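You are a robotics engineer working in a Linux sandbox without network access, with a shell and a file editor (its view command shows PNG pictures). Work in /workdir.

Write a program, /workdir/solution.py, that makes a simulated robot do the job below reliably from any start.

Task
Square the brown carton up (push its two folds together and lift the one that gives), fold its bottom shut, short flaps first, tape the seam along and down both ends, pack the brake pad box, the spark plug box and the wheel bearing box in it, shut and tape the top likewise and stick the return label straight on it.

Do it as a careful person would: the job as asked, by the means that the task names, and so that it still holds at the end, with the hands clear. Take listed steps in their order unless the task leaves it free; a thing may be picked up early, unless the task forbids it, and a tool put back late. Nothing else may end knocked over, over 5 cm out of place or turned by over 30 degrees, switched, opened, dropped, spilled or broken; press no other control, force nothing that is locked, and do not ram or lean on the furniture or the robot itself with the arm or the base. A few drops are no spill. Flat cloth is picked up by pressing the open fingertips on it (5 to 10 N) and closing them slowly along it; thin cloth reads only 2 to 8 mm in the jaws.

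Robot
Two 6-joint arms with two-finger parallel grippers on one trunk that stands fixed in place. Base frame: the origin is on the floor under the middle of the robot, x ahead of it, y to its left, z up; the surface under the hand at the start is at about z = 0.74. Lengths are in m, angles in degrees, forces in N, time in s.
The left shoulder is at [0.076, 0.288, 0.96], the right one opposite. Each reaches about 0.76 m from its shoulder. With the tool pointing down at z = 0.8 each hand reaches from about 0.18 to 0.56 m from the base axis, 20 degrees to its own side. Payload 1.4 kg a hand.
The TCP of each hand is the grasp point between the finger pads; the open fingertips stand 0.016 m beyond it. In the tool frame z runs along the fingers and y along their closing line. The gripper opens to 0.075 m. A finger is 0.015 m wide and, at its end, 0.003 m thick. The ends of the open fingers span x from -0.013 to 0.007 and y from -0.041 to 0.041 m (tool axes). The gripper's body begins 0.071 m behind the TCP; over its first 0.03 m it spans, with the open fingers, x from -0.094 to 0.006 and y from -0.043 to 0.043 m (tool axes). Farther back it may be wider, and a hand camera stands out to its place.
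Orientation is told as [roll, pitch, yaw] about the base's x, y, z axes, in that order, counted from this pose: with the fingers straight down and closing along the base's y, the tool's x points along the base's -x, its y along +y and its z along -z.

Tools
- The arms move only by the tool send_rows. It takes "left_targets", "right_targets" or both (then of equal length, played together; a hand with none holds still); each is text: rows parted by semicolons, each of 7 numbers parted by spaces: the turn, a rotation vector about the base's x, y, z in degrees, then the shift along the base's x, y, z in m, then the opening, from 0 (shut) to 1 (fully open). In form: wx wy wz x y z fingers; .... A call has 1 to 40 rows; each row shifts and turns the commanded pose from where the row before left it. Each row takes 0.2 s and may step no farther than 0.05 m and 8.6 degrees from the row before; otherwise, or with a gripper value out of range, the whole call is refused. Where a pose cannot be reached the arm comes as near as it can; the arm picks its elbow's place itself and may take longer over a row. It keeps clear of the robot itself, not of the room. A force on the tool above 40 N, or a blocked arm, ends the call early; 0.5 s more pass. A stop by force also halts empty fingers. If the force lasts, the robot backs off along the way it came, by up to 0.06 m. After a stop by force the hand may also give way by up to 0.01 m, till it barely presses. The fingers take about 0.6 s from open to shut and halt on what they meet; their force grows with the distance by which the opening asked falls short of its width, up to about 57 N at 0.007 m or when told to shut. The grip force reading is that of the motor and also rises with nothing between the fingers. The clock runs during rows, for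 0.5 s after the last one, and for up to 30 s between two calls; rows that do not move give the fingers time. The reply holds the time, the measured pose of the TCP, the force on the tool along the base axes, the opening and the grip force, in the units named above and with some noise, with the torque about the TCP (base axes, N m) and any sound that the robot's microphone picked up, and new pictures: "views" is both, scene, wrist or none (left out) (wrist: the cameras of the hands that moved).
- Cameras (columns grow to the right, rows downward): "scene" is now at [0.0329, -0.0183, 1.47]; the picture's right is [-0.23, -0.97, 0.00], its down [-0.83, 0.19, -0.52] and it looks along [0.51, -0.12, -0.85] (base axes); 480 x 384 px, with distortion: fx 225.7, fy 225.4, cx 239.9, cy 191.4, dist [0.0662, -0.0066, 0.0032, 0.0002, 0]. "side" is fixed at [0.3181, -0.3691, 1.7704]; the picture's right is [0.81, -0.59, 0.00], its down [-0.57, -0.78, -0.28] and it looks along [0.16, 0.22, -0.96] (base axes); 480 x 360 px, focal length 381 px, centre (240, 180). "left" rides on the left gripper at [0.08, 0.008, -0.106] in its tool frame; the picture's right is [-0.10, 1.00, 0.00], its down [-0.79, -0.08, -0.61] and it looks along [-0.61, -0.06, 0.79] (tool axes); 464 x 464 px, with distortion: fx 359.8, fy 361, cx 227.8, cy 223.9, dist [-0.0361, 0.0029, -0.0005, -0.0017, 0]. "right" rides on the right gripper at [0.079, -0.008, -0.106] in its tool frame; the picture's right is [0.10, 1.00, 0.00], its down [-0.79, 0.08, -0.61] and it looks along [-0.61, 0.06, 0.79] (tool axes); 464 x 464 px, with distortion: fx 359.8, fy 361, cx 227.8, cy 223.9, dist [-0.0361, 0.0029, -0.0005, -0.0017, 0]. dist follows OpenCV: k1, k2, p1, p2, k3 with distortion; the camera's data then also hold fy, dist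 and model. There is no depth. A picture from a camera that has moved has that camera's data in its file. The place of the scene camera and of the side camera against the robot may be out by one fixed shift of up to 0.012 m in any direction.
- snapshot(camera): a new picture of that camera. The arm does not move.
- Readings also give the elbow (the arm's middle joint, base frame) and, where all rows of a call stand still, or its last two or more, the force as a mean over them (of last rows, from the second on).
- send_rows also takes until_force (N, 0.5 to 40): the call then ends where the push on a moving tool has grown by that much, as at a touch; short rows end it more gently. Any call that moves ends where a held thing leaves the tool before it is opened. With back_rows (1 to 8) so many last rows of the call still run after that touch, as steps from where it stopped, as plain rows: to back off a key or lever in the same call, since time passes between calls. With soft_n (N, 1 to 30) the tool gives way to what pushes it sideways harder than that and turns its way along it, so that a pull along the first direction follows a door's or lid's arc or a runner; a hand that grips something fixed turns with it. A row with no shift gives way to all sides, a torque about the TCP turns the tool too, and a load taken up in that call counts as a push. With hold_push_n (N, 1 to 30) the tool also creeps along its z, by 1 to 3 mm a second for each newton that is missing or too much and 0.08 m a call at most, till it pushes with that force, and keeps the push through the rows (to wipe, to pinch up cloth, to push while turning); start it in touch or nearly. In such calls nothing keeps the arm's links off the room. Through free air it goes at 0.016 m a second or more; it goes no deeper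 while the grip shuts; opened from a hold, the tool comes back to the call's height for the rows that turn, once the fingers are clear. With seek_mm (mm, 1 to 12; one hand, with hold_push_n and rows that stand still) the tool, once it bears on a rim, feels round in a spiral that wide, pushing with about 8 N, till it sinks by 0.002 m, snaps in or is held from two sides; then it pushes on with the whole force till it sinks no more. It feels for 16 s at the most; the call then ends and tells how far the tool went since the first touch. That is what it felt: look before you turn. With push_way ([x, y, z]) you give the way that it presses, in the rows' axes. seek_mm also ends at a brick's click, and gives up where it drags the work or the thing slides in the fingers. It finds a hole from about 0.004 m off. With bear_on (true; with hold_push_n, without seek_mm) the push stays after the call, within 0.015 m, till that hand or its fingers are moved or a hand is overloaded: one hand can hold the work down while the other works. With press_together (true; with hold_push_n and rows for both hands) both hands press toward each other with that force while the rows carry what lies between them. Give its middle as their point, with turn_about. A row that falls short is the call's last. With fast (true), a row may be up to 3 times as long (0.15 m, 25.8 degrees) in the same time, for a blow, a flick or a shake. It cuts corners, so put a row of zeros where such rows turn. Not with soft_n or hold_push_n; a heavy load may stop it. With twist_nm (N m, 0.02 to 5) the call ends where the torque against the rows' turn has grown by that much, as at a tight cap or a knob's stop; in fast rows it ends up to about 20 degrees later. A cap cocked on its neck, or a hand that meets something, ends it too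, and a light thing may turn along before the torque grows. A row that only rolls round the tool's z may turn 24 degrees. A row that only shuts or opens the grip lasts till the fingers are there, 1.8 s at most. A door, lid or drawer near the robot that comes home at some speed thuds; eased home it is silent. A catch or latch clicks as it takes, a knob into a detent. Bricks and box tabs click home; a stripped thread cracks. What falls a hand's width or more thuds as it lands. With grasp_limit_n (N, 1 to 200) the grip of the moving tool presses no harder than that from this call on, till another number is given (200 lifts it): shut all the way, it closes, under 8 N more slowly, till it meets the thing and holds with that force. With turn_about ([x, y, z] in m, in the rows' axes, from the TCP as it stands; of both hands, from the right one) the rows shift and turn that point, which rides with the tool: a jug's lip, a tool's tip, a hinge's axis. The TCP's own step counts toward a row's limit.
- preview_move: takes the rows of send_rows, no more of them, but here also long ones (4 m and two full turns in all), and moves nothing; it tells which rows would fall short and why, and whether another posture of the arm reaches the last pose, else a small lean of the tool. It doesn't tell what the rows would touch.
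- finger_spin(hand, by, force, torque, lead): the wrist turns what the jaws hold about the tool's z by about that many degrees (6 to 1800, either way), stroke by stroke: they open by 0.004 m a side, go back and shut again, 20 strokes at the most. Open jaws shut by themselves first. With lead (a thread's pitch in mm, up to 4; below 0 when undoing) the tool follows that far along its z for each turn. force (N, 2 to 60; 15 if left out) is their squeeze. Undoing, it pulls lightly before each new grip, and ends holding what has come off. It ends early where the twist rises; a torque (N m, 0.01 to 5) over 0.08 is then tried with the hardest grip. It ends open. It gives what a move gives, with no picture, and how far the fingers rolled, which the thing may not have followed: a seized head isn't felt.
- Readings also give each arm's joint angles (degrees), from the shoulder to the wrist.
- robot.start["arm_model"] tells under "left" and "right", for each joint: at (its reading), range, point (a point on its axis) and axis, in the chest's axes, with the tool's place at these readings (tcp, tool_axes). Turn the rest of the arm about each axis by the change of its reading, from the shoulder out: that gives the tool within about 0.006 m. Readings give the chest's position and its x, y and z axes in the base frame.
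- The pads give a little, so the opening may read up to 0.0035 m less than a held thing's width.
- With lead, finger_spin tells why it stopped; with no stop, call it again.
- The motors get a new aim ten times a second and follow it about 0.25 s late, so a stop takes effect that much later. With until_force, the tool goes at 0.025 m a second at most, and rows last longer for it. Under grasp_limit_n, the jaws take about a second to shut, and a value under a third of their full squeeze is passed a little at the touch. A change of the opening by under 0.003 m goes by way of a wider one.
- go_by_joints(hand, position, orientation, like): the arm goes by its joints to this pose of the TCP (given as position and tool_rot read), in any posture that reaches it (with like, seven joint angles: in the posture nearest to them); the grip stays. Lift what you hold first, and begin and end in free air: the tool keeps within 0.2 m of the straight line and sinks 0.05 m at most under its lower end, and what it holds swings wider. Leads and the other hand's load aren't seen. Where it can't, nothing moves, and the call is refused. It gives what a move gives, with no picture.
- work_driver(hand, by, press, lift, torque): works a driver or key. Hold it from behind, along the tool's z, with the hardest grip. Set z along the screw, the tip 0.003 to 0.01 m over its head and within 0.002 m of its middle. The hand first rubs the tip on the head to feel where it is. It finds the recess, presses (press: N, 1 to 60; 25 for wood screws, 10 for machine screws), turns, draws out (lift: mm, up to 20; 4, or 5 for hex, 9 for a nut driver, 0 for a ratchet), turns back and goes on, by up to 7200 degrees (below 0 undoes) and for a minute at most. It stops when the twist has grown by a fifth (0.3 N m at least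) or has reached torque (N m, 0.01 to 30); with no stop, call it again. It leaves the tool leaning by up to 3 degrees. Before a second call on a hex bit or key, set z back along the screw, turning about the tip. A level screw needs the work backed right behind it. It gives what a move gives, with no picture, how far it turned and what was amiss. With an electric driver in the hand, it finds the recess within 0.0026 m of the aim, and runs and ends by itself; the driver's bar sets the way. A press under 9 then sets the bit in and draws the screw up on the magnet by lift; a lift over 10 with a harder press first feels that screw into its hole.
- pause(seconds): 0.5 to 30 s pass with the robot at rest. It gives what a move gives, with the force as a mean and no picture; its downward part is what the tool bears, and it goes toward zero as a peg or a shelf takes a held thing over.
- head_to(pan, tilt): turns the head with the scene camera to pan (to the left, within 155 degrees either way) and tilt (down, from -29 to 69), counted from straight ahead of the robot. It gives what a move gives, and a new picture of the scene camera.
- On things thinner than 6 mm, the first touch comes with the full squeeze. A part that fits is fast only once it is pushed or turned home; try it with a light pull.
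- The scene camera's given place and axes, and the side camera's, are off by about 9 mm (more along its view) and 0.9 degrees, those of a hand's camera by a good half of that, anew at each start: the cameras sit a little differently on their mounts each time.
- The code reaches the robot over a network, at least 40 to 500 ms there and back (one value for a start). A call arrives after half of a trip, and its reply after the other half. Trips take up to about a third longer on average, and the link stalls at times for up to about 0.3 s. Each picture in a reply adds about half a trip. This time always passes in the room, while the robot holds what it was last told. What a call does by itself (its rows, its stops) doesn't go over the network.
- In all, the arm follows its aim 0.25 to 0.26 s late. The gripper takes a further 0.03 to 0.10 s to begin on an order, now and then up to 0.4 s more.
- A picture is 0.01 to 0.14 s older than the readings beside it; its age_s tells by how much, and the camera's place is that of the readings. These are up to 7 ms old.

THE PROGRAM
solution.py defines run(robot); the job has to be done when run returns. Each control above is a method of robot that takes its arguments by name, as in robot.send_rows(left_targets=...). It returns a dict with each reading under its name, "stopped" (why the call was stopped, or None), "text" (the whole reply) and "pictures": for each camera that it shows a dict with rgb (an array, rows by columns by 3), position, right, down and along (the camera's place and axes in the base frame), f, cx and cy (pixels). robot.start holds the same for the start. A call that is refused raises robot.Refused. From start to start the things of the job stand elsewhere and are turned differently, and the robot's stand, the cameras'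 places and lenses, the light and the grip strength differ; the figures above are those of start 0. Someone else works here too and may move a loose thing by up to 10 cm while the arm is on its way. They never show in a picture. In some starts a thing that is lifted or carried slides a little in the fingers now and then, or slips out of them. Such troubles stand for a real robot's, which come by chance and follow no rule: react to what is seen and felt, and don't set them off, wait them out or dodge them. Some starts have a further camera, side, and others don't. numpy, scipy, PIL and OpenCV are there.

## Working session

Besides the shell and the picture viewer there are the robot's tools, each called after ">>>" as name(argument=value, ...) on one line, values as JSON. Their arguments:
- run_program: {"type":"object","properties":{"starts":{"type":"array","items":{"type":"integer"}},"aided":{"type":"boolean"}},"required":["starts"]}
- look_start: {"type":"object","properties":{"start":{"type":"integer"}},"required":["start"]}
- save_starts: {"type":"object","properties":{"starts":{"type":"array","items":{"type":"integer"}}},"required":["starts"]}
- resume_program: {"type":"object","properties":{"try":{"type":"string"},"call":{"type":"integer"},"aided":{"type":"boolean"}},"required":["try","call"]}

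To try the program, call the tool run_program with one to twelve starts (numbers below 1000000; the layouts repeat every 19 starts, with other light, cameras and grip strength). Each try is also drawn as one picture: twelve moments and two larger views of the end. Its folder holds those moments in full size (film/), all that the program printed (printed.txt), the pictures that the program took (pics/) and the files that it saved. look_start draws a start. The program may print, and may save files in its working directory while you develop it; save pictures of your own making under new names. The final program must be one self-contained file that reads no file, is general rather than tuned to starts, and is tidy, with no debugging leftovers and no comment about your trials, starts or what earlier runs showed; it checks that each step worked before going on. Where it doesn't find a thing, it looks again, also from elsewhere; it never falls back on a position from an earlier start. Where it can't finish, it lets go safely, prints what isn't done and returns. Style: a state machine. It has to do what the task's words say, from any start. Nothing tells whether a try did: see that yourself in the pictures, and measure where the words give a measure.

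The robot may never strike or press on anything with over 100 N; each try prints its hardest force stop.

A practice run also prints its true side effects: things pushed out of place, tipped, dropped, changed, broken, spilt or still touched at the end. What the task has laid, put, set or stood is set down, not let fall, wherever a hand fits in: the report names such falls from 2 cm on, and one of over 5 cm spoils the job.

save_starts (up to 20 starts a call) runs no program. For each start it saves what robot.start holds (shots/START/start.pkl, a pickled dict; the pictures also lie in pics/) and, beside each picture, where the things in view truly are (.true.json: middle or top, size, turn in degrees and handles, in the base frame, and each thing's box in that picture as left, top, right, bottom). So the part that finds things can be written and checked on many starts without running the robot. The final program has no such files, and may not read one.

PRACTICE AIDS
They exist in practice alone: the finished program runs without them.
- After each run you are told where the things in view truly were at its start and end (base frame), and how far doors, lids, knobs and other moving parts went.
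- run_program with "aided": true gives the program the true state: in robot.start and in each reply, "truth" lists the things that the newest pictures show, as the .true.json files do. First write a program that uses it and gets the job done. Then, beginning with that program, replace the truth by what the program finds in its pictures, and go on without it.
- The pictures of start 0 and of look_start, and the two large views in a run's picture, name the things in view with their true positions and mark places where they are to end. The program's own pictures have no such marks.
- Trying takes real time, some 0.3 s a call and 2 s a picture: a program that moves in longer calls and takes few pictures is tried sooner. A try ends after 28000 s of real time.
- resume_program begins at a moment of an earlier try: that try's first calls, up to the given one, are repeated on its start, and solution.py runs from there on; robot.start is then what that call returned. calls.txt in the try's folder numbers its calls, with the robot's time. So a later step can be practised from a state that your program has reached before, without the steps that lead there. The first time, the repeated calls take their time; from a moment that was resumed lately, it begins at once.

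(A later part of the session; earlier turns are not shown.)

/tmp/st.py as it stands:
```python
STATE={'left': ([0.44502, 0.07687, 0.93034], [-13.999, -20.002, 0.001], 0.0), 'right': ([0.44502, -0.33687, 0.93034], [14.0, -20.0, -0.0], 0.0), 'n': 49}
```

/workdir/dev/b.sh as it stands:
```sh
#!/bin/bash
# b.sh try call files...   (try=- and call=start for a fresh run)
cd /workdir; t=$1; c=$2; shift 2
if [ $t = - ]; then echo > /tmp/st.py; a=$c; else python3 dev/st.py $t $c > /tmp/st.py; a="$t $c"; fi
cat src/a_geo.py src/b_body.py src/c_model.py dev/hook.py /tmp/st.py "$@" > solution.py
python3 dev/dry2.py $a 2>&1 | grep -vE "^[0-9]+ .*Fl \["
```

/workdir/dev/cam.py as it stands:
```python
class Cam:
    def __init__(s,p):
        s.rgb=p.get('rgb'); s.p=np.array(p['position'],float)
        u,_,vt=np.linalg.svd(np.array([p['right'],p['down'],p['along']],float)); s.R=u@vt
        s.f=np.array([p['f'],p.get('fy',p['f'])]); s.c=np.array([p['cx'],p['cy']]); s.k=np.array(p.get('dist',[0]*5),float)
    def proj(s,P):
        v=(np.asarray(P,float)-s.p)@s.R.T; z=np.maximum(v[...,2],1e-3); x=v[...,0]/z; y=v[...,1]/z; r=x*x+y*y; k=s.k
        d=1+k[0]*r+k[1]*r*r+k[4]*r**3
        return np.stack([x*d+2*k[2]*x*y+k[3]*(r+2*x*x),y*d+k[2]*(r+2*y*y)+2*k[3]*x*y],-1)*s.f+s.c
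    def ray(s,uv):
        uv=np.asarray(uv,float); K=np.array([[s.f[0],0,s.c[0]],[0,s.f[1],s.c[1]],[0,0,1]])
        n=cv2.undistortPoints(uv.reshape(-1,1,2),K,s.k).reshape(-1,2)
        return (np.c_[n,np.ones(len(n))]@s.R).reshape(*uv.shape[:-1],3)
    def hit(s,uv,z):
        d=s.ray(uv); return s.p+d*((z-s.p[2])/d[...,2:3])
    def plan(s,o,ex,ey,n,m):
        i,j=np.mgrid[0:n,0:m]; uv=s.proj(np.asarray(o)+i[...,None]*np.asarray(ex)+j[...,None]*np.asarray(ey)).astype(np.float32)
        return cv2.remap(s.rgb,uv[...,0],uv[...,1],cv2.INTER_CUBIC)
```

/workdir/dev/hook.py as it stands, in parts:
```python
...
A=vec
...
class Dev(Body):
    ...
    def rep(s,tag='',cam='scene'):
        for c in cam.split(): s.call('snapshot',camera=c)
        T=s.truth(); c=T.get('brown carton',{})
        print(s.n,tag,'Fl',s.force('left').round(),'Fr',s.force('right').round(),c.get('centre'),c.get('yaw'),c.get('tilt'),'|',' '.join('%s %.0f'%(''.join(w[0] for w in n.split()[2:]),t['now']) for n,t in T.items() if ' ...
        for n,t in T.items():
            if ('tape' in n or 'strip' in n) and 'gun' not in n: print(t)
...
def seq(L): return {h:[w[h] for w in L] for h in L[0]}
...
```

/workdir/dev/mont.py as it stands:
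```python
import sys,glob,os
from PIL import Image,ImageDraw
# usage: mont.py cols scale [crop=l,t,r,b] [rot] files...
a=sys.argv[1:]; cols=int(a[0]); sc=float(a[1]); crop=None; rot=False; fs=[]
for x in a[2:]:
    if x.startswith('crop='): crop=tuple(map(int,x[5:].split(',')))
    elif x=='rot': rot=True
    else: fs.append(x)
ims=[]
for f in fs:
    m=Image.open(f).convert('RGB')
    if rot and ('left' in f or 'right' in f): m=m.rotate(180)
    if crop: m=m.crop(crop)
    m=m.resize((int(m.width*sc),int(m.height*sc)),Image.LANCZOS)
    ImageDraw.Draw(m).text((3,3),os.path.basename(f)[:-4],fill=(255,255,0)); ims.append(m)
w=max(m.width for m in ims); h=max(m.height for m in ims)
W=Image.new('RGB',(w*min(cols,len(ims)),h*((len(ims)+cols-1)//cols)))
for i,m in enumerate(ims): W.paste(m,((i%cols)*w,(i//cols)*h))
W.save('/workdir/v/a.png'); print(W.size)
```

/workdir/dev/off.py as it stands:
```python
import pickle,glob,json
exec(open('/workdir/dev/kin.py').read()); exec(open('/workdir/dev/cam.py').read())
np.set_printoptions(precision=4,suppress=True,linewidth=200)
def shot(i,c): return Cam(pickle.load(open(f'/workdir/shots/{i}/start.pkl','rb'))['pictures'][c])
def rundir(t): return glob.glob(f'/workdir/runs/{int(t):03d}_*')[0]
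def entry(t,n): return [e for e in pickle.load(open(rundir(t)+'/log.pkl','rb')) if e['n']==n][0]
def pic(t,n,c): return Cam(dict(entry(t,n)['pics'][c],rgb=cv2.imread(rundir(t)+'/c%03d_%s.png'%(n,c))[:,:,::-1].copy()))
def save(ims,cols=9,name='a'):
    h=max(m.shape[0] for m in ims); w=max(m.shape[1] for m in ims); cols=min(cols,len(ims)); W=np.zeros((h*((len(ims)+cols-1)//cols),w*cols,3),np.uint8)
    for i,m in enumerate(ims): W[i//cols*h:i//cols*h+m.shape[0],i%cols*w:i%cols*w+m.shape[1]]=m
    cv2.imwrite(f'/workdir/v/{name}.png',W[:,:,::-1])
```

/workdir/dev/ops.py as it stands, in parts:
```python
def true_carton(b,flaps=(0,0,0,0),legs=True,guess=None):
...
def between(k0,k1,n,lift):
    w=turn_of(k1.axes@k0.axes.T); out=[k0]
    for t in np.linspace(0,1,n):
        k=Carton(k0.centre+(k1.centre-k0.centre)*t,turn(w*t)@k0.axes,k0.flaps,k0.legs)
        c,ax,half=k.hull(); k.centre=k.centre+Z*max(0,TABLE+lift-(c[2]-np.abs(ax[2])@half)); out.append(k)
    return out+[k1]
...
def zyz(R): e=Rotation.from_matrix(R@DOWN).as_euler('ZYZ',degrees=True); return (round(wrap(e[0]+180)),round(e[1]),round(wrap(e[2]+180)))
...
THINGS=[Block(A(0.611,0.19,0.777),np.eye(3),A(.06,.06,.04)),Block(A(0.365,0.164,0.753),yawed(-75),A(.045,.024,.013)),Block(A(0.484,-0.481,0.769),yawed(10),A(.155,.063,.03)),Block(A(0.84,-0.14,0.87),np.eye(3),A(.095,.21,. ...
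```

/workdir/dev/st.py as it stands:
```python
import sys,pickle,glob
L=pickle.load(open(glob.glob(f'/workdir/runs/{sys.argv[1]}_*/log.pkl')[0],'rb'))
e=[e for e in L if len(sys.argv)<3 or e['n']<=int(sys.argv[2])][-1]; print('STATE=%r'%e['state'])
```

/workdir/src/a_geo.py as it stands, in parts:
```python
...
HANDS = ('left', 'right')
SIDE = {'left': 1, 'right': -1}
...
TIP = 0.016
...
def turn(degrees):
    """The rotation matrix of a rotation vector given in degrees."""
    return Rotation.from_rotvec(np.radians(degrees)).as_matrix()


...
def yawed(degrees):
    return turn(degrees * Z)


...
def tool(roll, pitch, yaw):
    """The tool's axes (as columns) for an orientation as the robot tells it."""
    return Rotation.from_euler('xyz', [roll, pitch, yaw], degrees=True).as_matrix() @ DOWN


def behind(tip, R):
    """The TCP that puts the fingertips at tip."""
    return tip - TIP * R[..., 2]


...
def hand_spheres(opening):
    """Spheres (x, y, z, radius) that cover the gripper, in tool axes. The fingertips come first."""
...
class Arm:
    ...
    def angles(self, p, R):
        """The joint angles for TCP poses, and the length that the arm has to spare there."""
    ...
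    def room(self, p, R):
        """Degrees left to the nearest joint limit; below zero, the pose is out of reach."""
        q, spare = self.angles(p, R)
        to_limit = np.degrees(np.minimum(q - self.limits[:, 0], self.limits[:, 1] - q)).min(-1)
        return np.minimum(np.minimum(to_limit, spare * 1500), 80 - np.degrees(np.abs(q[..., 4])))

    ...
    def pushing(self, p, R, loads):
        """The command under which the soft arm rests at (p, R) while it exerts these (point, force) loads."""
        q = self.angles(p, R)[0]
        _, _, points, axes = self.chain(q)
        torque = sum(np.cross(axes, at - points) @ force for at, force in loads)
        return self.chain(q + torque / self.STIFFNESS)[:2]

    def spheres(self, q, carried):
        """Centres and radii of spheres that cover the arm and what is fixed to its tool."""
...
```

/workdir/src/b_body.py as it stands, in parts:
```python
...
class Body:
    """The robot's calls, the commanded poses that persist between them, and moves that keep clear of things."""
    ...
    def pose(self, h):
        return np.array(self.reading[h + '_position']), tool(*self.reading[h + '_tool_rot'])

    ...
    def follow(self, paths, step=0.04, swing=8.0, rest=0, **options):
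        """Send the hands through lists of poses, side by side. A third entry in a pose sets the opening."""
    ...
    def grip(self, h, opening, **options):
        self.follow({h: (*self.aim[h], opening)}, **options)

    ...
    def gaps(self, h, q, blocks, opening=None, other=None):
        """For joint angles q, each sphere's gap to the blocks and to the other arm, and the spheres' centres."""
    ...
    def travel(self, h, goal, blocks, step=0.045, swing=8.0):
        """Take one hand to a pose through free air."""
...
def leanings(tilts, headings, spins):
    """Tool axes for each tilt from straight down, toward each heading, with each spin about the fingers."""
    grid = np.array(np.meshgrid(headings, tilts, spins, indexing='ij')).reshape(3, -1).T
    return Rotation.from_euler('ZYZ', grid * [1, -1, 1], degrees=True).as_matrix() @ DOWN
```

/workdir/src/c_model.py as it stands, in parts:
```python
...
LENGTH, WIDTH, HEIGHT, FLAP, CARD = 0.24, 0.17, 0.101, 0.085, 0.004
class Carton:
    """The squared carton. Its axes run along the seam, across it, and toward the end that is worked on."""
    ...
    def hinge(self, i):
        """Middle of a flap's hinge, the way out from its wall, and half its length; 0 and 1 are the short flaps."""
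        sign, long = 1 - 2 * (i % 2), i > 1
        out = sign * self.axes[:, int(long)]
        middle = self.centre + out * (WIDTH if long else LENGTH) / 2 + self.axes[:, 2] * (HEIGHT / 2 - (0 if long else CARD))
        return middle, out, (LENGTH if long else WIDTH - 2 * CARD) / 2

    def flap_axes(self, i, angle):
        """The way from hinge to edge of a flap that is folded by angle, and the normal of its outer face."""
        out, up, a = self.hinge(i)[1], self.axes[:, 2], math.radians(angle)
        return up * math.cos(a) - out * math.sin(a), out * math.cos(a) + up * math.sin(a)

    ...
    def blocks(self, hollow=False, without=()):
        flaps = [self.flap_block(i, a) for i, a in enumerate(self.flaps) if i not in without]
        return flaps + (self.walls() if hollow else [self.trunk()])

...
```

```bash
cd /workdir; python3 dev/mont.py 3 1 rot runs/013_start14/c003_right.png runs/013_start14/c007_right.png runs/013_start14/c009_right.png runs/016_start14/c015_left.png runs/016_start14/c027_left.png runs/017_start14/c020_left.png; cat dev/x5.py dev/x7.py | head -70
```

```text
(1392, 928)
def run(robot):
    b=Bot(robot,STATE)
    b.snap('right'); pitch,ug=held(b) or (35,-0.1)
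    T=rv([0,0,25])@X
    R=rpy2R([0,-25,-90])
    b.move(left=[(tip(A(0.44,0.035,0.85),R),R,1),(tip(A(0.44,0.035,0.78),R),R,1)])
    b.move(left=loaded(b,'left',tip(A(0.44,0.035,0.745),R),R,(0,0,-12)),step=0.01)
    b.move(right=[(A(0.38,-0.4,1.0),None),gun_tool(A(0.40,-0.30,0.83),T,-15,ug,pitch)],views='both',step=0.02,turn=6); pitch,ug=held(b) or (35,-0.1)
    b.snap('left'); raw(b,'tape')
def run(robot):
    b=Bot(robot,STATE); b.show=lambda h:None
    p,R=b.cmd['left']; b.move(left=(p+0.12*Z,None))
    c=A(0.443,-0.041,0.828); yaw=-4
    b.move(**seq([sides(b,c+0.13*Z,yaw,30,0,0.025),sides(b,c,yaw,30,0,0.025)]))
    b.move(**sides(b,c,yaw,30,9),step=0.01,turn=3,hold=2,views='scene'); rep(b,'squeeze')
    c2=A(0.46,-0.13,0.828)
    b.move(**seq([sides(b,c+0.02*Z,yaw,30,9),sides(b,c2+0.02*Z,0,30,9)]),step=0.015,views='scene'); rep(b,'moved')
    b.move(**seq([sides(b,c2-0.008*Z,0,30,9),sides(b,c2,0,30,0,0.02),sides(b,c2,0,72,0,0.02,up=0.025)]),step=0.015,views='scene'); rep(b,'regrip')
    b.move(**sides(b,c2,0,72,9,up=0.025),step=0.01,turn=3,hold=2,views='scene'); rep(b,'squeeze')
    c3=A(0.42,-0.13,0.876)
    for th in (0,30,60,90):
        b.move(**sides(b,c2+(c3-c2)*th/90+Z*{0:0.02,30:0.075,60:0.065,90:0.03}[th],0,72-th,9,up=0.025),step=0.015,turn=5,views='scene'); rep(b,th)
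    b.move(**sides(b,c3-0.008*Z,0,-18,9,up=0.025),step=0.01,views='scene'); rep(b,'down')
    b.move(**sides(b,c3-0.008*Z,0,-18,0,0.02,up=0.025),step=0.01,views='scene'); rep(b,'open')
    b.move(**sides(b,c3+0.05*Z,0,20,0,0.08,up=0.025),views='scene'); rep(b,'away')
```

View /workdir/v/a.png

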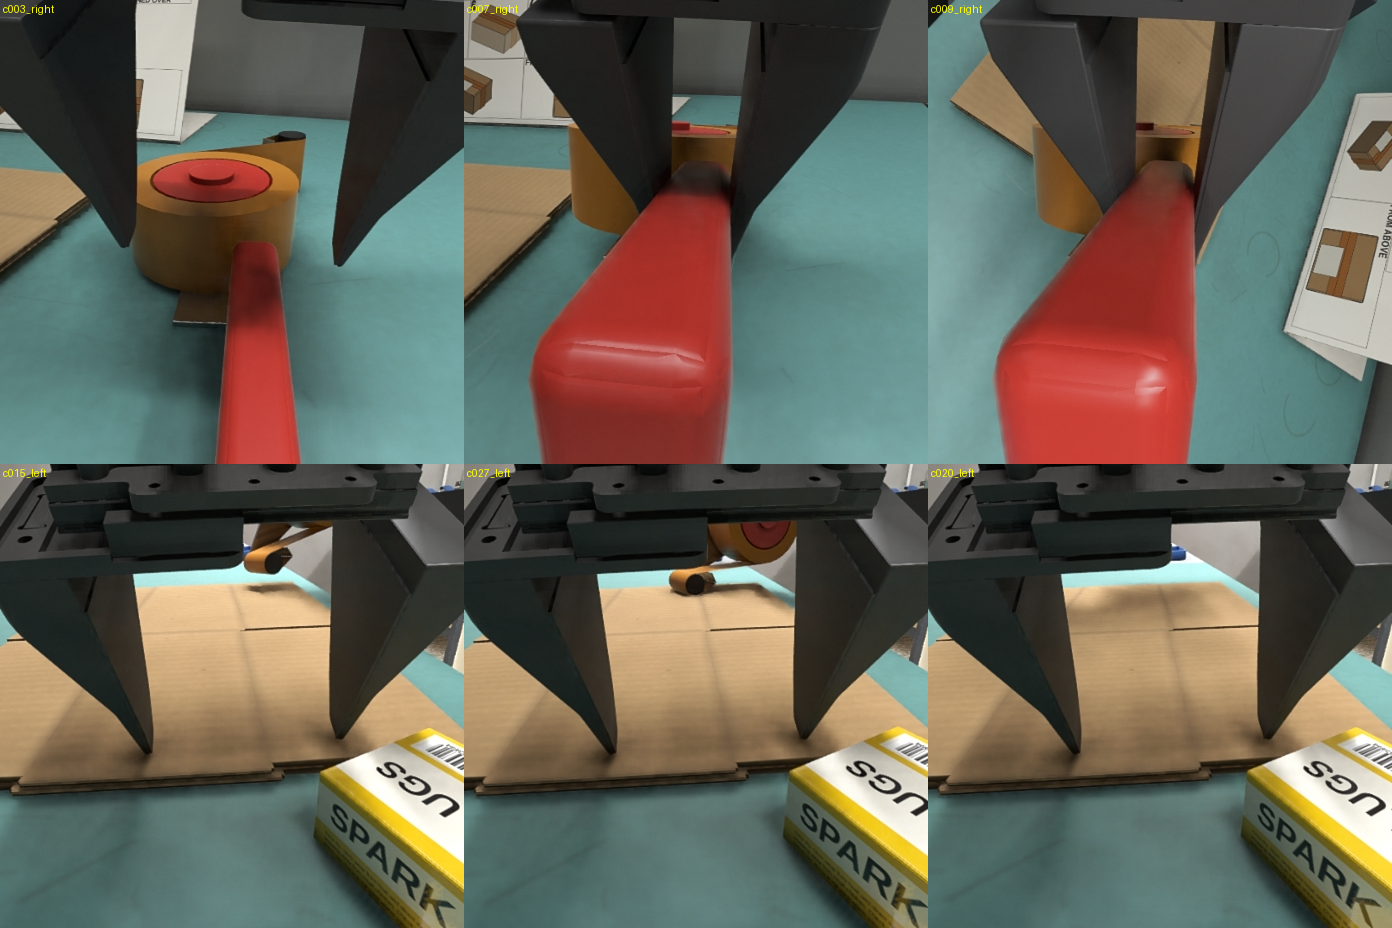

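```bash
cd /workdir; cat > dev/base.py <<'E'
exec(open('/workdir/src/a_geo.py').read()); exec(open('/workdir/src/b_body.py').read()); exec(open('/workdir/src/c_model.py').read()); exec(open('/workdir/dev/hook.py').read())
class _R:
    start=pickle.load(open('/workdir/shots/14/start.pkl','rb'))
B=Body(_R)
E
cat > /tmp/s1.py <<'E'
exec(open('/workdir/dev/base.py').read())
ROLLER=A(0.105,-0.058,0)
def gunR(T,al):
    a=math.radians(al); u=-Z*math.cos(a)-T*math.sin(a); w=np.cross(Z,T); return np.column_stack([u,np.cross(w,u),w])
def poses(c,hd,als,ug,p,rev,top):
    T=yawed(hd)@X; Rg=tool(0,-p,0)@(yawed(180) if rev else np.eye(3)); P=[];RR=[]
    for (s,d),al in zip([(-.132,-.05),(-.132,.01),(0,.012),(.132,.01),(.132,-.05),(.16,-.05)],als):
        G=gunR(T,al); P.append(A(*c,top)+s*T+d*Z+G@(A(ug,-.0255,0)-ROLLER)); RR.append(G@Rg)
    return np.array(P),np.array(RR)
arm=B.arms['right']
xs=np.arange(.34,.50,.02); ys=np.arange(-.30,-.04,.04)
for rev in (0,1):
  for p,ug in ((10,-.09),(25,-.09),(45,-.09),(65,-.14),(90,-.15)):
    line=[]
    for hd in range(-180,180,15):
        best=(-99,);cnt=0
        for x in xs:
            for y in ys:
                m=min(arm.room(*poses((x,y),hd,(10,10,25,45,45,15),ug,p,rev,top)).min() for top in(.93,.845))
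                cnt+=m>8
                if m>best[0]: best=(m,x,y)
        if best[0]>3: line.append('%d:%.0f(%.2f,%.2f)n%d'%(hd,*best,cnt))
    print('rev',rev,'p',p,' '.join(line))
E
python3 /tmp/s1.py
```

```text
rev 0 p 10 
rev 0 p 25 
rev 0 p 45 
rev 0 p 65 
rev 0 p 90 
rev 1 p 10 60:5(0.46,-0.30)n0 75:15(0.48,-0.30)n9 90:25(0.48,-0.30)n28 105:32(0.48,-0.26)n51 120:35(0.48,-0.14)n51 135:35(0.44,-0.06)n33 150:23(0.48,-0.06)n16 165:6(0.48,-0.06)n0
rev 1 p 25 -180:5(0.34,-0.10)n0 75:10(0.42,-0.30)n3 90:19(0.48,-0.30)n21 105:27(0.48,-0.30)n40 120:34(0.48,-0.26)n56 135:37(0.48,-0.14)n54 150:34(0.46,-0.06)n36 165:18(0.34,-0.06)n11
rev 1 p 45 105:23(0.48,-0.30)n7 120:23(0.44,-0.22)n22 135:23(0.42,-0.10)n26 150:22(0.36,-0.06)n15 165:13(0.34,-0.06)n2
rev 1 p 65 
rev 1 p 90 
```

```bash
cd /workdir; python3 dev/st.py 020 65; cat dev/x8.py | head -40; cat dev/x9.py | head -30; cat runs/020_start14/calls.txt | tail -20 | cut -c1-200
```

```text
STATE={'left': ([0.43233, -0.06397, 0.9901], [0.002, -35.002, -94.0], 0.0), 'right': ([0.42366, -0.18803, 0.9901], [-0.002, -35.0, 86.0], 0.0), 'n': 65}
def run(robot):
    b=Bot(robot,STATE); b.show=lambda h:None
    c=A(0.428,-0.126,0.923); Q=rv([0,0,-4]); 
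    def w(th,r=0.068,gap=0,tilt=35,F=0):
        t=math.radians(th); o={}
        for h,s in(('left',1),('right',-1)):
            R=Q@rpy2R([0,-tilt,-90*s]); e=Q@Y*s; n=e*math.cos(t)+Z*math.sin(t)
            p=tip(c+e*(0.121-r*math.sin(t))+Z*r*math.cos(t)+n*(0.004+gap),R)
            o[h]=loaded(b,h,p,R,-F*n)
        return o
    b.move(**w(0,0.068,0.04,45)); b.move(**w(0,0.068,0.01,45),views='scene'); rep(b,'ready')
    for th in (30,60,90): b.move(**seq([w(th-15,F=1,tilt=45),w(th,F=1,tilt=45)]),step=0.012,views='scene'); rep(b,th)
    b.move(**w(90,gap=0.07,tilt=45),views='scene',step=0.012); rep(b,'free')
    b.pause(20); b.snap('scene'); rep(b,'20 s')
    b.move(**w(70,tilt=40))
    for th in (90,110,130,140): b.move(**w(th,F=2,tilt=35),step=0.012,views='scene'); rep(b,th)
    b.move(**seq([w(110),w(90,gap=0.05)]),views='scene',step=0.012); rep(b,'free')
    b.pause(20); b.snap('scene'); rep(b,'20 s')
def run(robot):
    b=Bot(robot,STATE); b.show=lambda h:None
    c=A(0.438,-0.099,0.927); Q=rv([0,0,-7])
    def w(th,r=0.068,gap=0,F=0):
        t=math.radians(th); o={}
        for h,s in(('left',1),('right',-1)):
            R=Q@(rpy2R([0,-68,-90]) if s>0 else rpy2R([0,-42,25])); e=Q@X*s; n=e*math.cos(t)+Z*math.sin(t)
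            p=tip(c+Q@Y*(0.09 if s>0 else 0.04)+e*(0.086-r*math.sin(t))+Z*r*math.cos(t)+n*(0.004+gap+0.008*(s>0)),R)
            o[h]=loaded(b,h,p,R,-F*n)
        return o
    R=rpy2R([0,-68,-90])
    b.move(left=[(A(0.45,0.1,1.03),rpy2R([0,-55,-80])),(A(0.53,0.09,1.0),R)],right=[(A(0.40,-0.27,1.04),rpy2R([0,-45,70])),(A(0.29,-0.24,1.02),rpy2R([0,-40,40]))])
    b.move(**w(0,gap=0.02),views='scene'); rep(b,'ready')
    for th in (20,40,60,80,95): b.move(**seq([w(th-10,F=1+th/25),w(th,F=1+th/25)]),step=0.012,views='scene'); rep(b,th)
    b.move(**seq([w(70),w(40,gap=0.03)]),views='scene',step=0.012); rep(b,'free')
46 102.5 s send_rows
47 104.3 s send_rows
48 106.4 s send_rows
49 108.4 s send_rows
50 111.8 s send_rows
51 112.8 s send_rows
52 114.6 s send_rows
53 116.2 s send_rows
54 117.9 s send_rows
55 120.2 s send_rows
56 141.0 s pause
57 141.2 s snapshot
58 142.4 s send_rows
59 143.7 s send_rows
60 145.1 s send_rows
61 146.4 s send_rows
62 147.4 s send_rows
63 150.6 s send_rows
64 171.3 s pause
65 171.5 s snapshot
```

```bash
cd /workdir; cat > dev/y2.py <<'E'
def pinch_bend(b,h,K,i,blocks,final=0.02,depth=0.035):
    mid,out,half=K.hinge(i); y=K.axes[:,0]; near=K.axes[:,1]
    R=np.column_stack([near,np.cross(-Z,near),-Z]); R=turn(-8*np.cross(near,Z)*0)@R
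    def w(inside,dz,op,F=0):
        t=mid+near*0.04-out*inside+dz*Z; return (*b.arms[h].pushing(behind(t,R),R,[(t,-F*Z)]),op/0.075)
    b.grip(h,0.055/0.075); b.travel(h,w(0.015,0.07,0.055),blocks+K.blocks(hollow=True)); b.rep('over')
    b.follow({h:w(0.015,-depth,0.055,4)},step=0.012); b.rep('down'); print(b.pose(h)[0])
    for op in (0.04,0.03,final): b.follow({h:w(op/2-0.004,-depth,op,4)},rest=2); b.rep('pinch %.3f'%op)
    b.follow({h:[w(0.02,-depth,0.06),w(0.02,0.03,0.06),w(0.02,0.11,0.06)]},step=0.015); b.rep('free')
def exp(b):
    K=true_carton(b,(53,77,0,0),guess=Carton(A(0.438,-0.099,0.876),yawed(84),(53,77,0,0)))
    b.travel('left',(A(0.33,0.2,1.0),tool(0,-20,-20)),THINGS+K.blocks(hollow=True))
    pinch_bend(b,'right',K,0,THINGS)
E
dev/b.sh 020 65 dev/ops.py dev/y2.py
```

```text
69 right [ 0.381 -0.012  0.987] BAD 7 (-19.0, 13, array([ 38.,  58.,   1., 121.,  -0., -44.]))
71 right [0.41  0.008 0.891] BAD 9 (-13.6, 0, array([ 38.,  56.,   9., 115.,  -0., -44.]))
[0.4095 0.0077 0.8906]
73 right [0.409 0.007 0.891] BAD 3 (-0.3, 0, array([ 38.,  62.,  17., 102.,  -1., -44.]))
75 right [0.41  0.012 0.891] BAD 3 (-3.3, 0, array([ 38.,  65.,  11., 105.,  -1., -44.]))
77 right [0.41  0.016 0.89 ] BAD 3 (-8.3, 0, array([ 39.,  70.,   1., 110.,  -1., -45.]))
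79 right [ 0.369 -0.026  1.014] BAD 10 (-22.6, 10, array([ 37.,  55.,   1., 124.,  -0., -43.]))
```

>>> resume_program(try="020_start14", call=65, aided=true)

```text
start 14: the program ran to its end; ended at 180 s after 4 calls; force stops 0; side effects: none; picture: runs/024_start14/film.png
truly, at the start (base frame, m): brown carton middle [0.46, -0.06, 0.742], turned -90.0 degrees; brake pad box middle [0.321, 0.267, 0.757], turned -93.0 degrees; brown carton inside top [0.415, -0.06, 0.828], turned -90.0 degrees; spark plug box middle [0.365, 0.119, 0.753], turned -65.0 degrees; wheel bearing box middle [0.545, 0.323, 0.752], turned 61.0 degrees; return label middle [0.585, 0.19, 0.815], turned -90.0 degrees; brown carton front bottom flap middle [0.366, -0.06, 0.742], turned to 0.0 degrees (shut 90.0, open 0.0); brown carton left bottom flap middle [0.37, -0.025, 0.749], turned to 0.0 degrees (shut 90.0, open 0.0); brown carton back bottom flap middle [0.366, -0.23, 0.752], turned to 0.0 degrees (shut 90.0, open 0.0); brown carton left wall middle [0.46, -0.025, 0.749], turned to 2.0 degrees (shut 90.0, open 0.0); brown carton back wall middle [0.46, -0.23, 0.752], turned to 178.0 degrees (shut 90.0, open 0.0); brown carton left top flap middle [0.55, -0.025, 0.749], turned to 0.0 degrees (shut 90.0, open 0.0); brown carton front top flap middle [0.554, -0.06, 0.742], turned to 0.0 degrees (shut 90.0, open 0.0); label feeder middle [0.611, 0.19, 0.777], turned -90.0 degrees; brown carton back top flap middle [0.554, -0.23, 0.752], turned to 0.0 degrees (shut 90.0, open 0.0)
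truly, at the end (base frame, m): brown carton middle [0.352, -0.087, 0.876], turned -96.0 degrees; brake pad box middle [0.313, 0.295, 0.757], turned -92.0 degrees; brown carton inside top [0.438, -0.097, 0.921], turned -96.0 degrees; spark plug box middle [0.365, 0.164, 0.753], turned -75.0 degrees; wheel bearing box middle [0.545, 0.323, 0.752], turned 61.0 degrees; return label middle [0.585, 0.19, 0.815], turned -90.0 degrees; brown carton front bottom flap middle [0.351, -0.087, 0.97], turned to -1.4 degrees (shut 90.0, open 0.0); brown carton back bottom flap middle [0.524, -0.111, 0.97], turned to 0.0 degrees (shut 90.0, open 0.0); brown carton left bottom flap middle [0.447, -0.013, 0.949], turned to 53.1 degrees (shut 90.0, open 0.0); brown carton right bottom flap middle [0.43, -0.179, 0.933], turned to 77.3 degrees (shut 90.0, open 0.0); brown carton back wall middle [0.524, -0.111, 0.876], turned to 91.7 degrees (shut 90.0, open 0.0); brown carton left wall middle [0.451, 0.022, 0.876], turned to 88.3 degrees (shut 90.0, open 0.0); brown carton right wall middle [0.424, -0.22, 0.876], turned to 88.3 degrees (shut 90.0, open 0.0); brown carton left top flap middle [0.452, 0.022, 0.787], turned to -0.5 degrees (shut 90.0, open 0.0); brown carton front top flap middle [0.351, -0.087, 0.783], turned to -0.2 degrees (shut 90.0, open 0.0); brown carton back top flap middle [0.523, -0.111, 0.783], turned to 1.1 degrees (shut 90.0, open 0.0)
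truly, parts that move: brown carton front bottom flap turns from 90 (shut) to 0 (open) degrees: 0 at the start, -1.4 to 0 on the way, -1.4 at the end; brown carton left bottom flap turns from 90 (shut) to 0 (open) degrees: 0 at the start, 0 to 53.1 on the way, 53.1 at the end; brown carton back bottom flap turns from 90 (shut) to 0 (open) degrees: 0 at the start, 0 to 0 on the way, 0 at the end; brown carton left wall turns from 90 (shut) to 0 (open) degrees: 2 at the start, 2 to 88.3 on the way, 88.3 at the end; brown carton back wall turns from 90 (shut) to 0 (open) degrees: 178 at the start, 91.7 to 178 on the way, 91.7 at the end; brown carton left top flap turns from 90 (shut) to 0 (open) degrees: 0 at the start, -0.5 to 0 on the way, -0.5 at the end; brown carton front top flap turns from 90 (shut) to 0 (open) degrees: 0 at the start, -0.2 to 0 on the way, -0.2 at the end; brown carton back top flap turns from 90 (shut) to 0 (open) degrees: 0 at the start, 0 to 1.1 on the way, 1.1 at the end
carton [ 0.4375 -0.099   0.876 ] 84.0
TROUBLE 69 a move was cut short: out of reach ['row 9 (row 9: joint 4 at its end (1 is at the shoulder); short by 0.026 m and 7.0 degrees)']
```

```bash
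cd /workdir; cat > /tmp/p.py <<'E'
exec(open('/workdir/dev/off.py').read())
ims=[]
for i in range(19):
    c=shot(i,'scene'); s=0.005
    m=c.plan((0.95,0.5,0.74),(-s,0,0),(0,-s,0),170,270).copy()
    for x in (0.3,0.4,0.5,0.6):
        for y in np.arange(-0.6,0.31,0.1): cv2.circle(m,(int((0.5-y)/s),int((0.95-x)/s)),1,(255,0,0) if abs(y)<.01 or x==0.4 else (255,255,0),-1)
    cv2.putText(m,str(i),(3,14),0,0.5,(255,255,0),1); ims.append(m)
save(ims,5)
E
python3 /tmp/p.py
```

```text
(no output)
```

View /workdir/v/a.png

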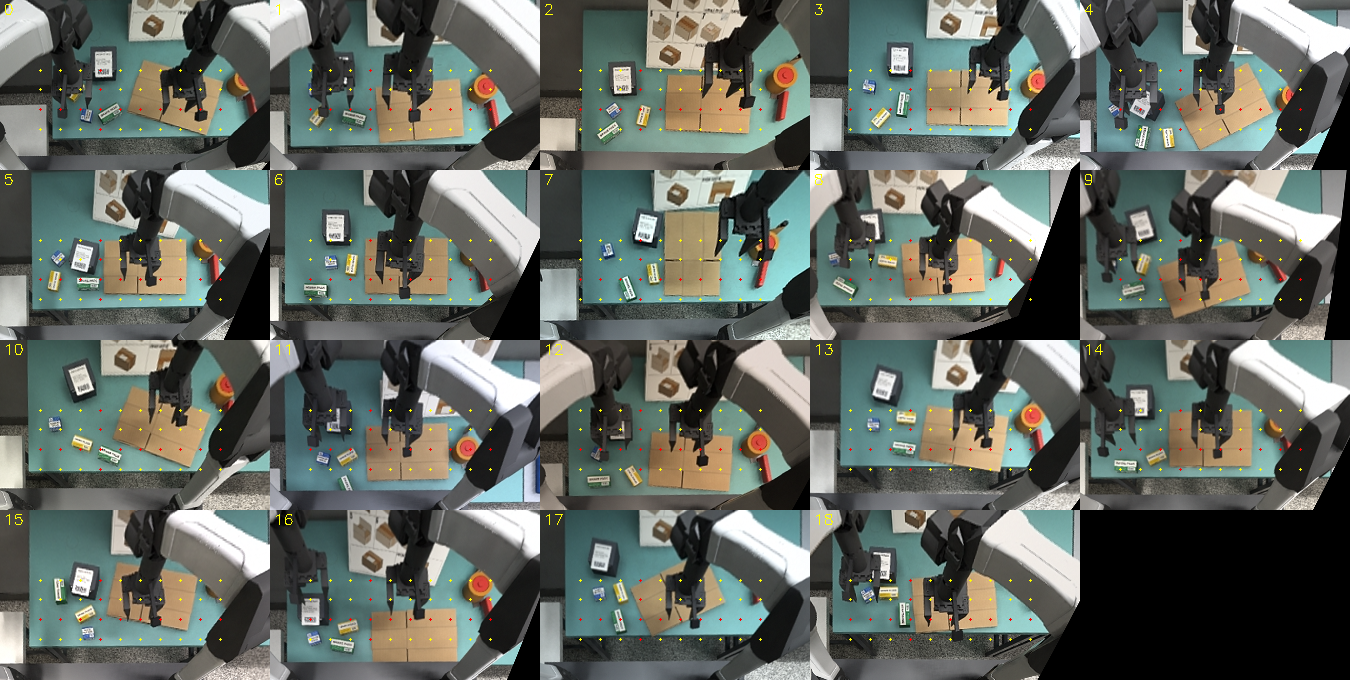

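```bash
cd /workdir; cat > dev/ops2.py <<'E'
def finger_edges():
    z=np.linspace(0.016,-0.06,26); back=np.interp(-z,[-0.016,0.002,0.018,0.035,0.06],[-0.010,-0.021,-0.038,-0.056,-0.086])
    thick=np.interp(-z,[-0.016,0.002,0.018,0.035,0.06],[0.003,0.008,0.013,0.021,0.036])
    return np.vstack([np.column_stack([x+0*z,s*thick*k,z]) for x,k in((back,0.8),(0.006,1)) for s in(1,-1)])
EDGES=finger_edges()
def on_flap(K,i,angle,R,r=0.06,station=0):
    """TCP at which the shut fingers touch the flap, contact point"""
    mid,out,half=K.hinge(i); al,n=K.flap_axes(i,angle); side=K.axes[:,0] if i>1 else K.axes[:,1]
    pts=(EDGES-TIP*Z)@np.swapaxes(R,-1,-2); a=r+pts@al; need=np.where(a<=FLAP,CARD/2-pts@n,-1)
    s=need.max(-1); tip=mid+side*station+al*r+s[...,None]*n
    return behind(tip,R),s
def plan_fold(b,K,pair,angles,blocks,stations=(0,),r=0.06):
    R=leanings(range(10,71,10),range(-135,136,15),range(-90,91,30)); best={}
    scenes=[blocks+Carton(K.centre,K.axes,[max(v,a) if j<=(pair[0]|1) else v for j,v in enumerate(K.flaps)],K.legs).blocks(hollow=True) for a in angles]
    for h,i in zip(HANDS,pair):
        cand=[]
        for st in stations:
            ps=[on_flap(K,i,a,R,r,st*SIDE[h]) for a in angles]; p=np.stack([v[0] for v in ps],1); s=np.max([v[1] for v in ps],0)
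            RR=np.repeat(R[:,None],len(angles),1); room=b.arms[h].room(p,RR).min(1); ok=np.nonzero((room>4)&(s<0.03))[0]
            q=b.arms[h].angles(p[ok],RR[ok])[0]; w=np.minimum(room[ok]/12,1)
            for k,sc in enumerate(scenes):
                g=b.gaps(h,q[:,k],sc,0,False)[0]; w=np.minimum(w,g[:,26:].min(1)/0.02)
                g=b.gaps(h,q[:,k],[v for j,v in enumerate(sc) if j!=len(blocks)+i],0,False)[0]; w=np.minimum(w,(g[:,4:26].min(1)+0.002)/0.008)
            sc=w-s[ok]*15-st*3
            for j in np.argsort(-sc)[:40]: cand.append((sc[j],w[j],R[ok[j]],st*SIDE[h],q[j],s[ok[j]]))
        best[h]=sorted(cand,key=lambda c:-c[0])[:60]
    S={h:b.arms[h].spheres(np.array([c[4][[0,len(angles)//2,-1]] for c in best[h]]),hand_spheres(0)[::2]) for h in HANDS}
    top=(-9,)
    for i,c in enumerate(best['left']):
        d=np.linalg.norm(S['left'][0][i][None,:,:,None]-S['right'][0][:,:,None],axis=-1)-S['left'][1][:,None]-S['right'][1]
        d=d.min((1,2,3)); tot=c[0]+np.array([v[0] for v in best['right']])+2*np.minimum(d/0.025,1); j=np.argmax(tot)
        if tot[j]>top[0]: top=(tot[j],c,best['right'][j],d[j])
    print('fold plan',[(zyz(c[2]),round(c[1],2),c[3],round(c[5],3)) for c in top[1:3]],'gap %.3f'%top[3])
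    return {h:(c[2],c[3]) for h,c in zip(HANDS,top[1:3])}
def fold2(b,K,pair,top,blocks,force,stations=(0,),r=0.06):
    P=plan_fold(b,K,pair,np.linspace(0,top,5),blocks,stations,r)
    def w(a,gap=0,F=0):
        o={}
        for h,i in zip(HANDS,pair):
            R,st=P[h]; n=K.flap_axes(i,a)[1]; p=on_flap(K,i,a,R,r,st)[0]+gap*n
            o[h]=b.arms[h].pushing(p,R,[(p,-F*n)])
        return o
    for h in HANDS: b.grip(h,0); b.travel(h,w(0,0.02)[h],blocks+K.blocks())
    b.rep('ready')
    for th in np.linspace(0,top,5)[1:]: b.follow(seq([w(a,F=force*(0.2+a/110)) for a in (th-top/8,th)]),step=0.012); b.rep(th)
    rest=0.59*(top-12); b.follow(seq([w(a) for a in np.linspace(top,rest,4)]+[w(rest,0.02)]),step=0.015); b.rep('free')
    for i in pair: K.flaps[i]=rest
def slide(b,h,K,K1,blocks,i=2):
    def w(k,dz,op):
        R=k.axes@np.column_stack([-X,Y,-Z]); R=R if h=='right' else yawed(180)@R
        R=turn(-15*k.axes[:,1]*SIDE[h]*-1)@R
        return (behind(k.hinge(i)[0]+Z*(FLAP+dz),R),R,op)
    b.grip(h,0.6); b.travel(h,w(K,0.03,0.6),blocks+K.blocks()); b.follow({h:w(K,-0.035,0.6)},step=0.02); b.grip(h,0); b.rep('pinched')
    b.follow({h:[w(k,-0.035,0) for k in between(K,K1,4,0)]},step=0.015,swing=4); b.rep('slid'); b.grip(h,0.6); b.follow({h:w(K1,0.03,0.6)}); b.rep('free')
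E
cat > /tmp/s2.py <<'E'
exec(open('/workdir/dev/base.py').read()); exec(open('/workdir/dev/ops.py').read()); exec(open('/workdir/dev/ops2.py').read())
for c in ((0.39,-0.1),(0.43,-0.15)):
  for hd in (90,105,120,135):
    t=time.time(); print(c,hd)
    K=Carton(A(*c,0.876),yawed(hd)); plan_fold(B,K,(0,1),np.linspace(0,140,5),[])
    K.flaps=[75,75,0,0]
    for pr in((2,3),(3,2)): plan_fold(B,K,pr,np.linspace(0,90,5),[],(0,0.02))
print(time.time()-t)
E
python3 /tmp/s2.py
```

```text
(0.39, -0.1) 90
fold plan [((-90, 30, 0), np.float64(1.0), 0, np.float64(0.011)), ((75, 30, 0), np.float64(0.98), 0, np.float64(0.012))] gap 0.051
fold plan [((-15, 60, -90), np.float64(1.0), 0, np.float64(0.005)), ((75, 40, -60), np.float64(1.0), 0, np.float64(0.015))] gap 0.040
fold plan [((-60, 40, 60), np.float64(1.0), 0, np.float64(0.021)), ((30, 60, 90), np.float64(1.0), 0, np.float64(0.006))] gap 0.034
(0.39, -0.1) 105
fold plan [((-75, 30, 0), np.float64(1.0), 0, np.float64(0.011)), ((75, 20, 0), np.float64(1.0), 0, np.float64(0.017))] gap 0.031
fold plan [((-30, 70, 0), np.float64(1.0), 0, np.float64(0.008)), ((60, 30, -30), np.float64(1.0), 0, np.float64(0.02))] gap 0.028
fold plan [((-75, 40, 90), np.float64(0.96), 0, np.float64(0.008)), ((15, 60, -90), np.float64(1.0), 0, np.float64(0.005))] gap 0.043
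(0.39, -0.1) 120
fold plan [((-75, 30, 0), np.float64(0.98), 0, np.float64(0.012)), ((15, 10, -60), np.float64(0.87), 0, np.float64(0.019))] gap 0.025
fold plan [((-45, 50, -90), np.float64(1.0), 0, np.float64(0.008)), ((75, 30, -90), np.float64(1.0), 0, np.float64(0.028))] gap 0.027
fold plan [((-105, 60, 0), np.float64(1.0), 0, np.float64(0.007)), ((30, 50, -90), np.float64(1.0), 0, np.float64(0.004))] gap 0.046
(0.39, -0.1) 135
fold plan [((-15, 40, 30), np.float64(0.85), 0, np.float64(0.029)), ((-15, 20, -30), np.float64(0.98), 0, np.float64(0.016))] gap 0.030
fold plan [((-30, 60, -30), np.float64(1.0), 0.02, np.float64(0.01)), ((75, 30, -30), np.float64(1.0), -0.02, np.float64(0.021))] gap -0.005
fold plan [((-90, 40, 30), np.float64(1.0), 0, np.float64(0.006)), ((45, 40, 90), np.float64(1.0), 0, np.float64(0.004))] gap 0.048
(0.43, -0.15) 90
fold plan [((-75, 30, 0), np.float64(0.98), 0, np.float64(0.012)), ((75, 30, 0), np.float64(0.98), 0, np.float64(0.012))] gap 0.044
fold plan [((-30, 60, -90), np.float64(1.0), 0, np.float64(0.006)), ((60, 30, -60), np.float64(1.0), 0, np.float64(0.016))] gap 0.039
fold plan [((-75, 60, 30), np.float64(0.46), 0.02, np.float64(0.028)), ((0, 50, 90), np.float64(1.0), 0, np.float64(0.004))] gap 0.037
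(0.43, -0.15) 105
fold plan [((-75, 30, 0), np.float64(1.0), 0, np.float64(0.011)), ((75, 30, 0), np.float64(0.76), 0, np.float64(0.013))] gap 0.047
fold plan [((-60, 50, -90), np.float64(1.0), 0, np.float64(0.008)), ((60, 30, -30), np.float64(1.0), 0, np.float64(0.02))] gap 0.031
fold plan [((-75, 60, 30), np.float64(1.0), 0.02, np.float64(0.02)), ((15, 40, 90), np.float64(1.0), 0, np.float64(0.004))] gap 0.043
(0.43, -0.15) 120
fold plan [((-30, 40, 30), np.float64(0.85), 0, np.float64(0.029)), ((-30, 20, -30), np.float64(0.98), 0, np.float64(0.016))] gap 0.030
fold plan [((-45, 60, -30), np.float64(1.0), 0.02, np.float64(0.01)), ((15, 20, -90), np.float64(1.0), -0.02, np.float64(0.027))] gap 0.021
fold plan [((-75, 50, 90), np.float64(1.0), 0, np.float64(0.008)), ((30, 40, -90), np.float64(1.0), 0, np.float64(0.004))] gap 0.043
(0.43, -0.15) 135
fold plan [((-15, 40, 30), np.float64(0.85), 0, np.float64(0.029)), ((-15, 20, -30), np.float64(0.98), 0, np.float64(0.016))] gap 0.030
fold plan [((-15, 70, 30), np.float64(0.78), 0.02, np.float64(0.011)), ((0, 30, -60), np.float64(1.0), 0, np.float64(0.026))] gap -0.010
fold plan [((-90, 60, 0), np.float64(1.0), 0, np.float64(0.007)), ((45, 40, -90), np.float64(1.0), 0, np.float64(0.004))] gap 0.045
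3.621999740600586
```

```bash
cd /workdir; cat > dev/y2.py <<'E'
def exp(b):
    K=true_carton(b,guess=Carton(A(0.428,-0.126,0.876),yawed(86)))
    K1=Carton(A(0.39,-0.11,0.876),yawed(108))
    slide(b,'right',K,K1,THINGS)
    K=true_carton(b,guess=K1)
    fold2(b,K,(0,1),140,THINGS,3)
    K=true_carton(b,K.flaps,guess=K)
    fold2(b,K,(2,3),92,THINGS,5)
E
dev/b.sh 019 49 dev/ops.py dev/ops2.py dev/y2.py
```

```text
59 right [ 0.31  -0.14   1.057] BAD 1 (-3.1, 1, array([ 32.,   7.,  64., 105.,  15.,  75.]))
fold plan [((-75, 30, 0), np.float64(1.0), 0, np.float64(0.011)), ((75, 20, 30), np.float64(1.0), 0, np.float64(0.018))] gap 0.031
64 right [ 0.31  -0.14   1.057] BAD 1 (-3.1, 0, array([ 32.,   7.,  64., 105.,  15.,  75.]))
fold plan [((-45, 50, -90), np.float64(1.0), 0, np.float64(0.008)), ((60, 30, -30), np.float64(1.0), 0, np.float64(0.02))] gap 0.031
```

```bash
cd /workdir; python3 - <<'E'
s=open('dev/ops2.py').read()
s=s.replace("R=turn(-15*k.axes[:,1]*SIDE[h]*-1)@R","R=turn(-10*k.axes[:,0]*(dz>0))@turn(20*k.axes[:,1]*SIDE[h])@R").replace("w(K1,0.03,0.6)","w(K1,0.02,0.6)")
open('dev/ops2.py','w').write(s)
E
dev/b.sh 019 49 dev/ops.py dev/ops2.py dev/y2.py
```

```text
fold plan [((-75, 30, 0), np.float64(1.0), 0, np.float64(0.011)), ((75, 20, 30), np.float64(1.0), 0, np.float64(0.018))] gap 0.031
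fold plan [((-45, 50, -90), np.float64(1.0), 0, np.float64(0.008)), ((60, 30, -30), np.float64(1.0), 0, np.float64(0.02))] gap 0.031
```

>>> resume_program(try="019_start14", call=49, aided=true)

```text
start 14: the program ran to its end; ended at 164 s after 43 calls; force stops 0; side effects: rt carton front bottom is still touched; rt carton back bottom is still touched; picture: runs/025_start14/film.png
truly, at the start (base frame, m): brown carton middle [0.46, -0.06, 0.742], turned -90.0 degrees; brake pad box middle [0.321, 0.267, 0.757], turned -93.0 degrees; brown carton inside top [0.415, -0.06, 0.828], turned -90.0 degrees; spark plug box middle [0.365, 0.119, 0.753], turned -65.0 degrees; wheel bearing box middle [0.545, 0.323, 0.752], turned 61.0 degrees; return label middle [0.585, 0.19, 0.815], turned -90.0 degrees; brown carton front bottom flap middle [0.366, -0.06, 0.742], turned to 0.0 degrees (shut 90.0, open 0.0); brown carton left bottom flap middle [0.37, -0.025, 0.749], turned to 0.0 degrees (shut 90.0, open 0.0); brown carton back bottom flap middle [0.366, -0.23, 0.752], turned to 0.0 degrees (shut 90.0, open 0.0); brown carton left wall middle [0.46, -0.025, 0.749], turned to 2.0 degrees (shut 90.0, open 0.0); brown carton back wall middle [0.46, -0.23, 0.752], turned to 178.0 degrees (shut 90.0, open 0.0); brown carton left top flap middle [0.55, -0.025, 0.749], turned to 0.0 degrees (shut 90.0, open 0.0); brown carton front top flap middle [0.554, -0.06, 0.742], turned to 0.0 degrees (shut 90.0, open 0.0); label feeder middle [0.611, 0.19, 0.777], turned -90.0 degrees; brown carton back top flap middle [0.554, -0.23, 0.752], turned to 0.0 degrees (shut 90.0, open 0.0)
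truly, at the end (base frame, m): brown carton middle [0.308, -0.105, 0.892], turned -77.0 degrees; brake pad box middle [0.313, 0.295, 0.757], turned -92.0 degrees; brown carton inside top [0.391, -0.087, 0.941], turned -77.0 degrees; spark plug box middle [0.365, 0.164, 0.753], turned -75.0 degrees; wheel bearing box middle [0.545, 0.323, 0.752], turned 61.0 degrees; return label middle [0.585, 0.19, 0.815], turned -90.0 degrees; brown carton back bottom flap middle [0.471, -0.067, 0.993], turned to 2.5 degrees (shut 90.0, open 0.0); brown carton front bottom flap middle [0.303, -0.107, 0.986], turned to -1.3 degrees (shut 90.0, open 0.0); brown carton back wall middle [0.477, -0.065, 0.9], turned to 89.5 degrees (shut 90.0, open 0.0); brown carton left bottom flap middle [0.369, 0.004, 0.975], turned to 42.6 degrees (shut 90.0, open 0.0); brown carton front top flap middle [0.311, -0.104, 0.798], turned to -1.4 degrees (shut 90.0, open 0.0); brown carton right bottom flap middle [0.413, -0.195, 0.984], turned to 13.6 degrees (shut 90.0, open 0.0); brown carton left wall middle [0.366, 0.034, 0.897], turned to 90.5 degrees (shut 90.0, open 0.0); brown carton right wall middle [0.419, -0.204, 0.895], turned to 90.5 degrees (shut 90.0, open 0.0); brown carton left top flap middle [0.369, 0.036, 0.807], turned to -0.5 degrees (shut 90.0, open 0.0); brown carton right top flap middle [0.423, -0.202, 0.805], turned to 0.2 degrees (shut 90.0, open 0.0)
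truly, parts that move: brown carton front bottom flap turns from 90 (shut) to 0 (open) degrees: 0 at the start, -16.9 to 2.2 on the way, -1.3 at the end; brown carton left bottom flap turns from 90 (shut) to 0 (open) degrees: 0 at the start, 0 to 78.9 on the way, 42.6 at the end; brown carton back bottom flap turns from 90 (shut) to 0 (open) degrees: 0 at the start, -3 to 2.5 on the way, 2.5 at the end; brown carton left wall turns from 90 (shut) to 0 (open) degrees: 2 at the start, 2 to 94.7 on the way, 90.5 at the end; brown carton back wall turns from 90 (shut) to 0 (open) degrees: 178 at the start, 85.3 to 178 on the way, 89.5 at the end; brown carton left top flap turns from 90 (shut) to 0 (open) degrees: 0 at the start, -0.5 to 0 on the way, -0.5 at the end; brown carton front top flap turns from 90 (shut) to 0 (open) degrees: 0 at the start, -10.3 to 1.5 on the way, -1.4 at the end; brown carton back top flap turns from 90 (shut) to 0 (open) degrees: 0 at the start, -1.4 to 4.4 on the way, 3.7 at the end
carton [ 0.4285 -0.126   0.876 ] 86.0
55 pinched Fl [-0.  1. -1.] Fr [-0.  2.  3.] [0.342, -0.127, 0.876] -96.0 90 | lw 94 lbf 8 rw 94
57 slid Fl [ 0.  0. -1.] Fr [1. 2. 4.] [0.312, -0.141, 0.876] -75.0 90 | lw 79 lbf 8 rw 79
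60 free Fl [-0. -0. -0.] Fr [-0.  0. -1.] [0.312, -0.141, 0.876] -75.0 90 | lw 79 lbf 8 rw 79
carton [ 0.399 -0.134  0.876] 105.0
fold plan [((-75, 30, 0), np.float64(1.0), 0, np.float64(0.011)), ((75, 30, 0), np.float64(0.92), 0, np.float64(0.013))] gap 0.047
66 ready Fl [-2.  1. -1.] Fr [ 0. -0.  1.] [0.312, -0.141, 0.876] -75.0 90 | lbf 8 lw 79 rw 79
68 35.0 Fl [-3.  6.  1.] Fr [ 2. -6.  3.] [0.313, -0.141, 0.876] -75.0 90 | rbf 16 lbf 25 rw 79 lw 79 fbf -3
70 70.0 Fl [-3.  8.  8.] Fr [ 3. -9.  5.] [0.322, -0.134, 0.876] -70.0 90 | lbf 53 rbf 22 rw 80 lw 80 fbf -11
72 105.0 Fl [-1.  8. 18.] Fr [ 2. -9. 10.] [0.329, -0.131, 0.876] -71.0 90 | lbf 63 rbf 28 rw 80 lw 80 fbf -17 bbf -3 ftf -5
74 140.0 Fl [ 0.  5. 18.] Fr [-1. -5. 14.] [0.349, -0.144, 0.875] -71.0 91 | lbf 79 rbf 30 rw 86 lw 86 fbf -9 ftf -10
76 free Fl [-2.  2. -1.] Fr [-1.  1. -2.] [0.314, -0.097, 0.876] -74.0 90 | rbf 14 fbf -5 lbf 43 rw 86 lw 86
carton [ 0.399 -0.078  0.876] 106.0
fold plan [((-15, 70, 0), np.float64(1.0), 0, np.float64(0.008)), ((60, 30, -30), np.float64(1.0), 0, np.float64(0.02))] gap 0.029
82 ready Fl [0. 0. 1.] Fr [ 0.  0. -1.] [0.314, -0.097, 0.876] -74.0 90 | fbf -5 rbf 14 lbf 43 rw 86 lw 86 btf 4
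84 23.0 Fl [-6. -3.  2.] Fr [8. 3. 3.] [0.307, -0.115, 0.876] -74.0 90 | lbf 43 rbf 14 lw 90 rw 90 btf 4
86 46.0 Fl [-10.  -4.   2.] Fr [13.  4.  5.] [0.309, -0.124, 0.876] -72.0 90 | lbf 43 rbf 14 lw 90 rw 90 btf 4
88 69.0 Fl [-12.  -3.   3.] Fr [13.  4.  8.] [0.309, -0.124, 0.876] -72.0 90 | lbf 43 rbf 14 lw 90 rw 90 btf 4
90 92.0 Fl [-10.  -3.   4.] Fr [10.  2. 12.] [0.314, -0.123, 0.876] -72.0 90 | lbf 43 ftf -3 rbf 14 lw 90 rw 90
92 free Fl [-5. -2. -4.] Fr [ 2. -1.  2.] [0.308, -0.105, 0.893] -77.0 88 | lbf 43 rbf 14 lw 90 rw 90
```

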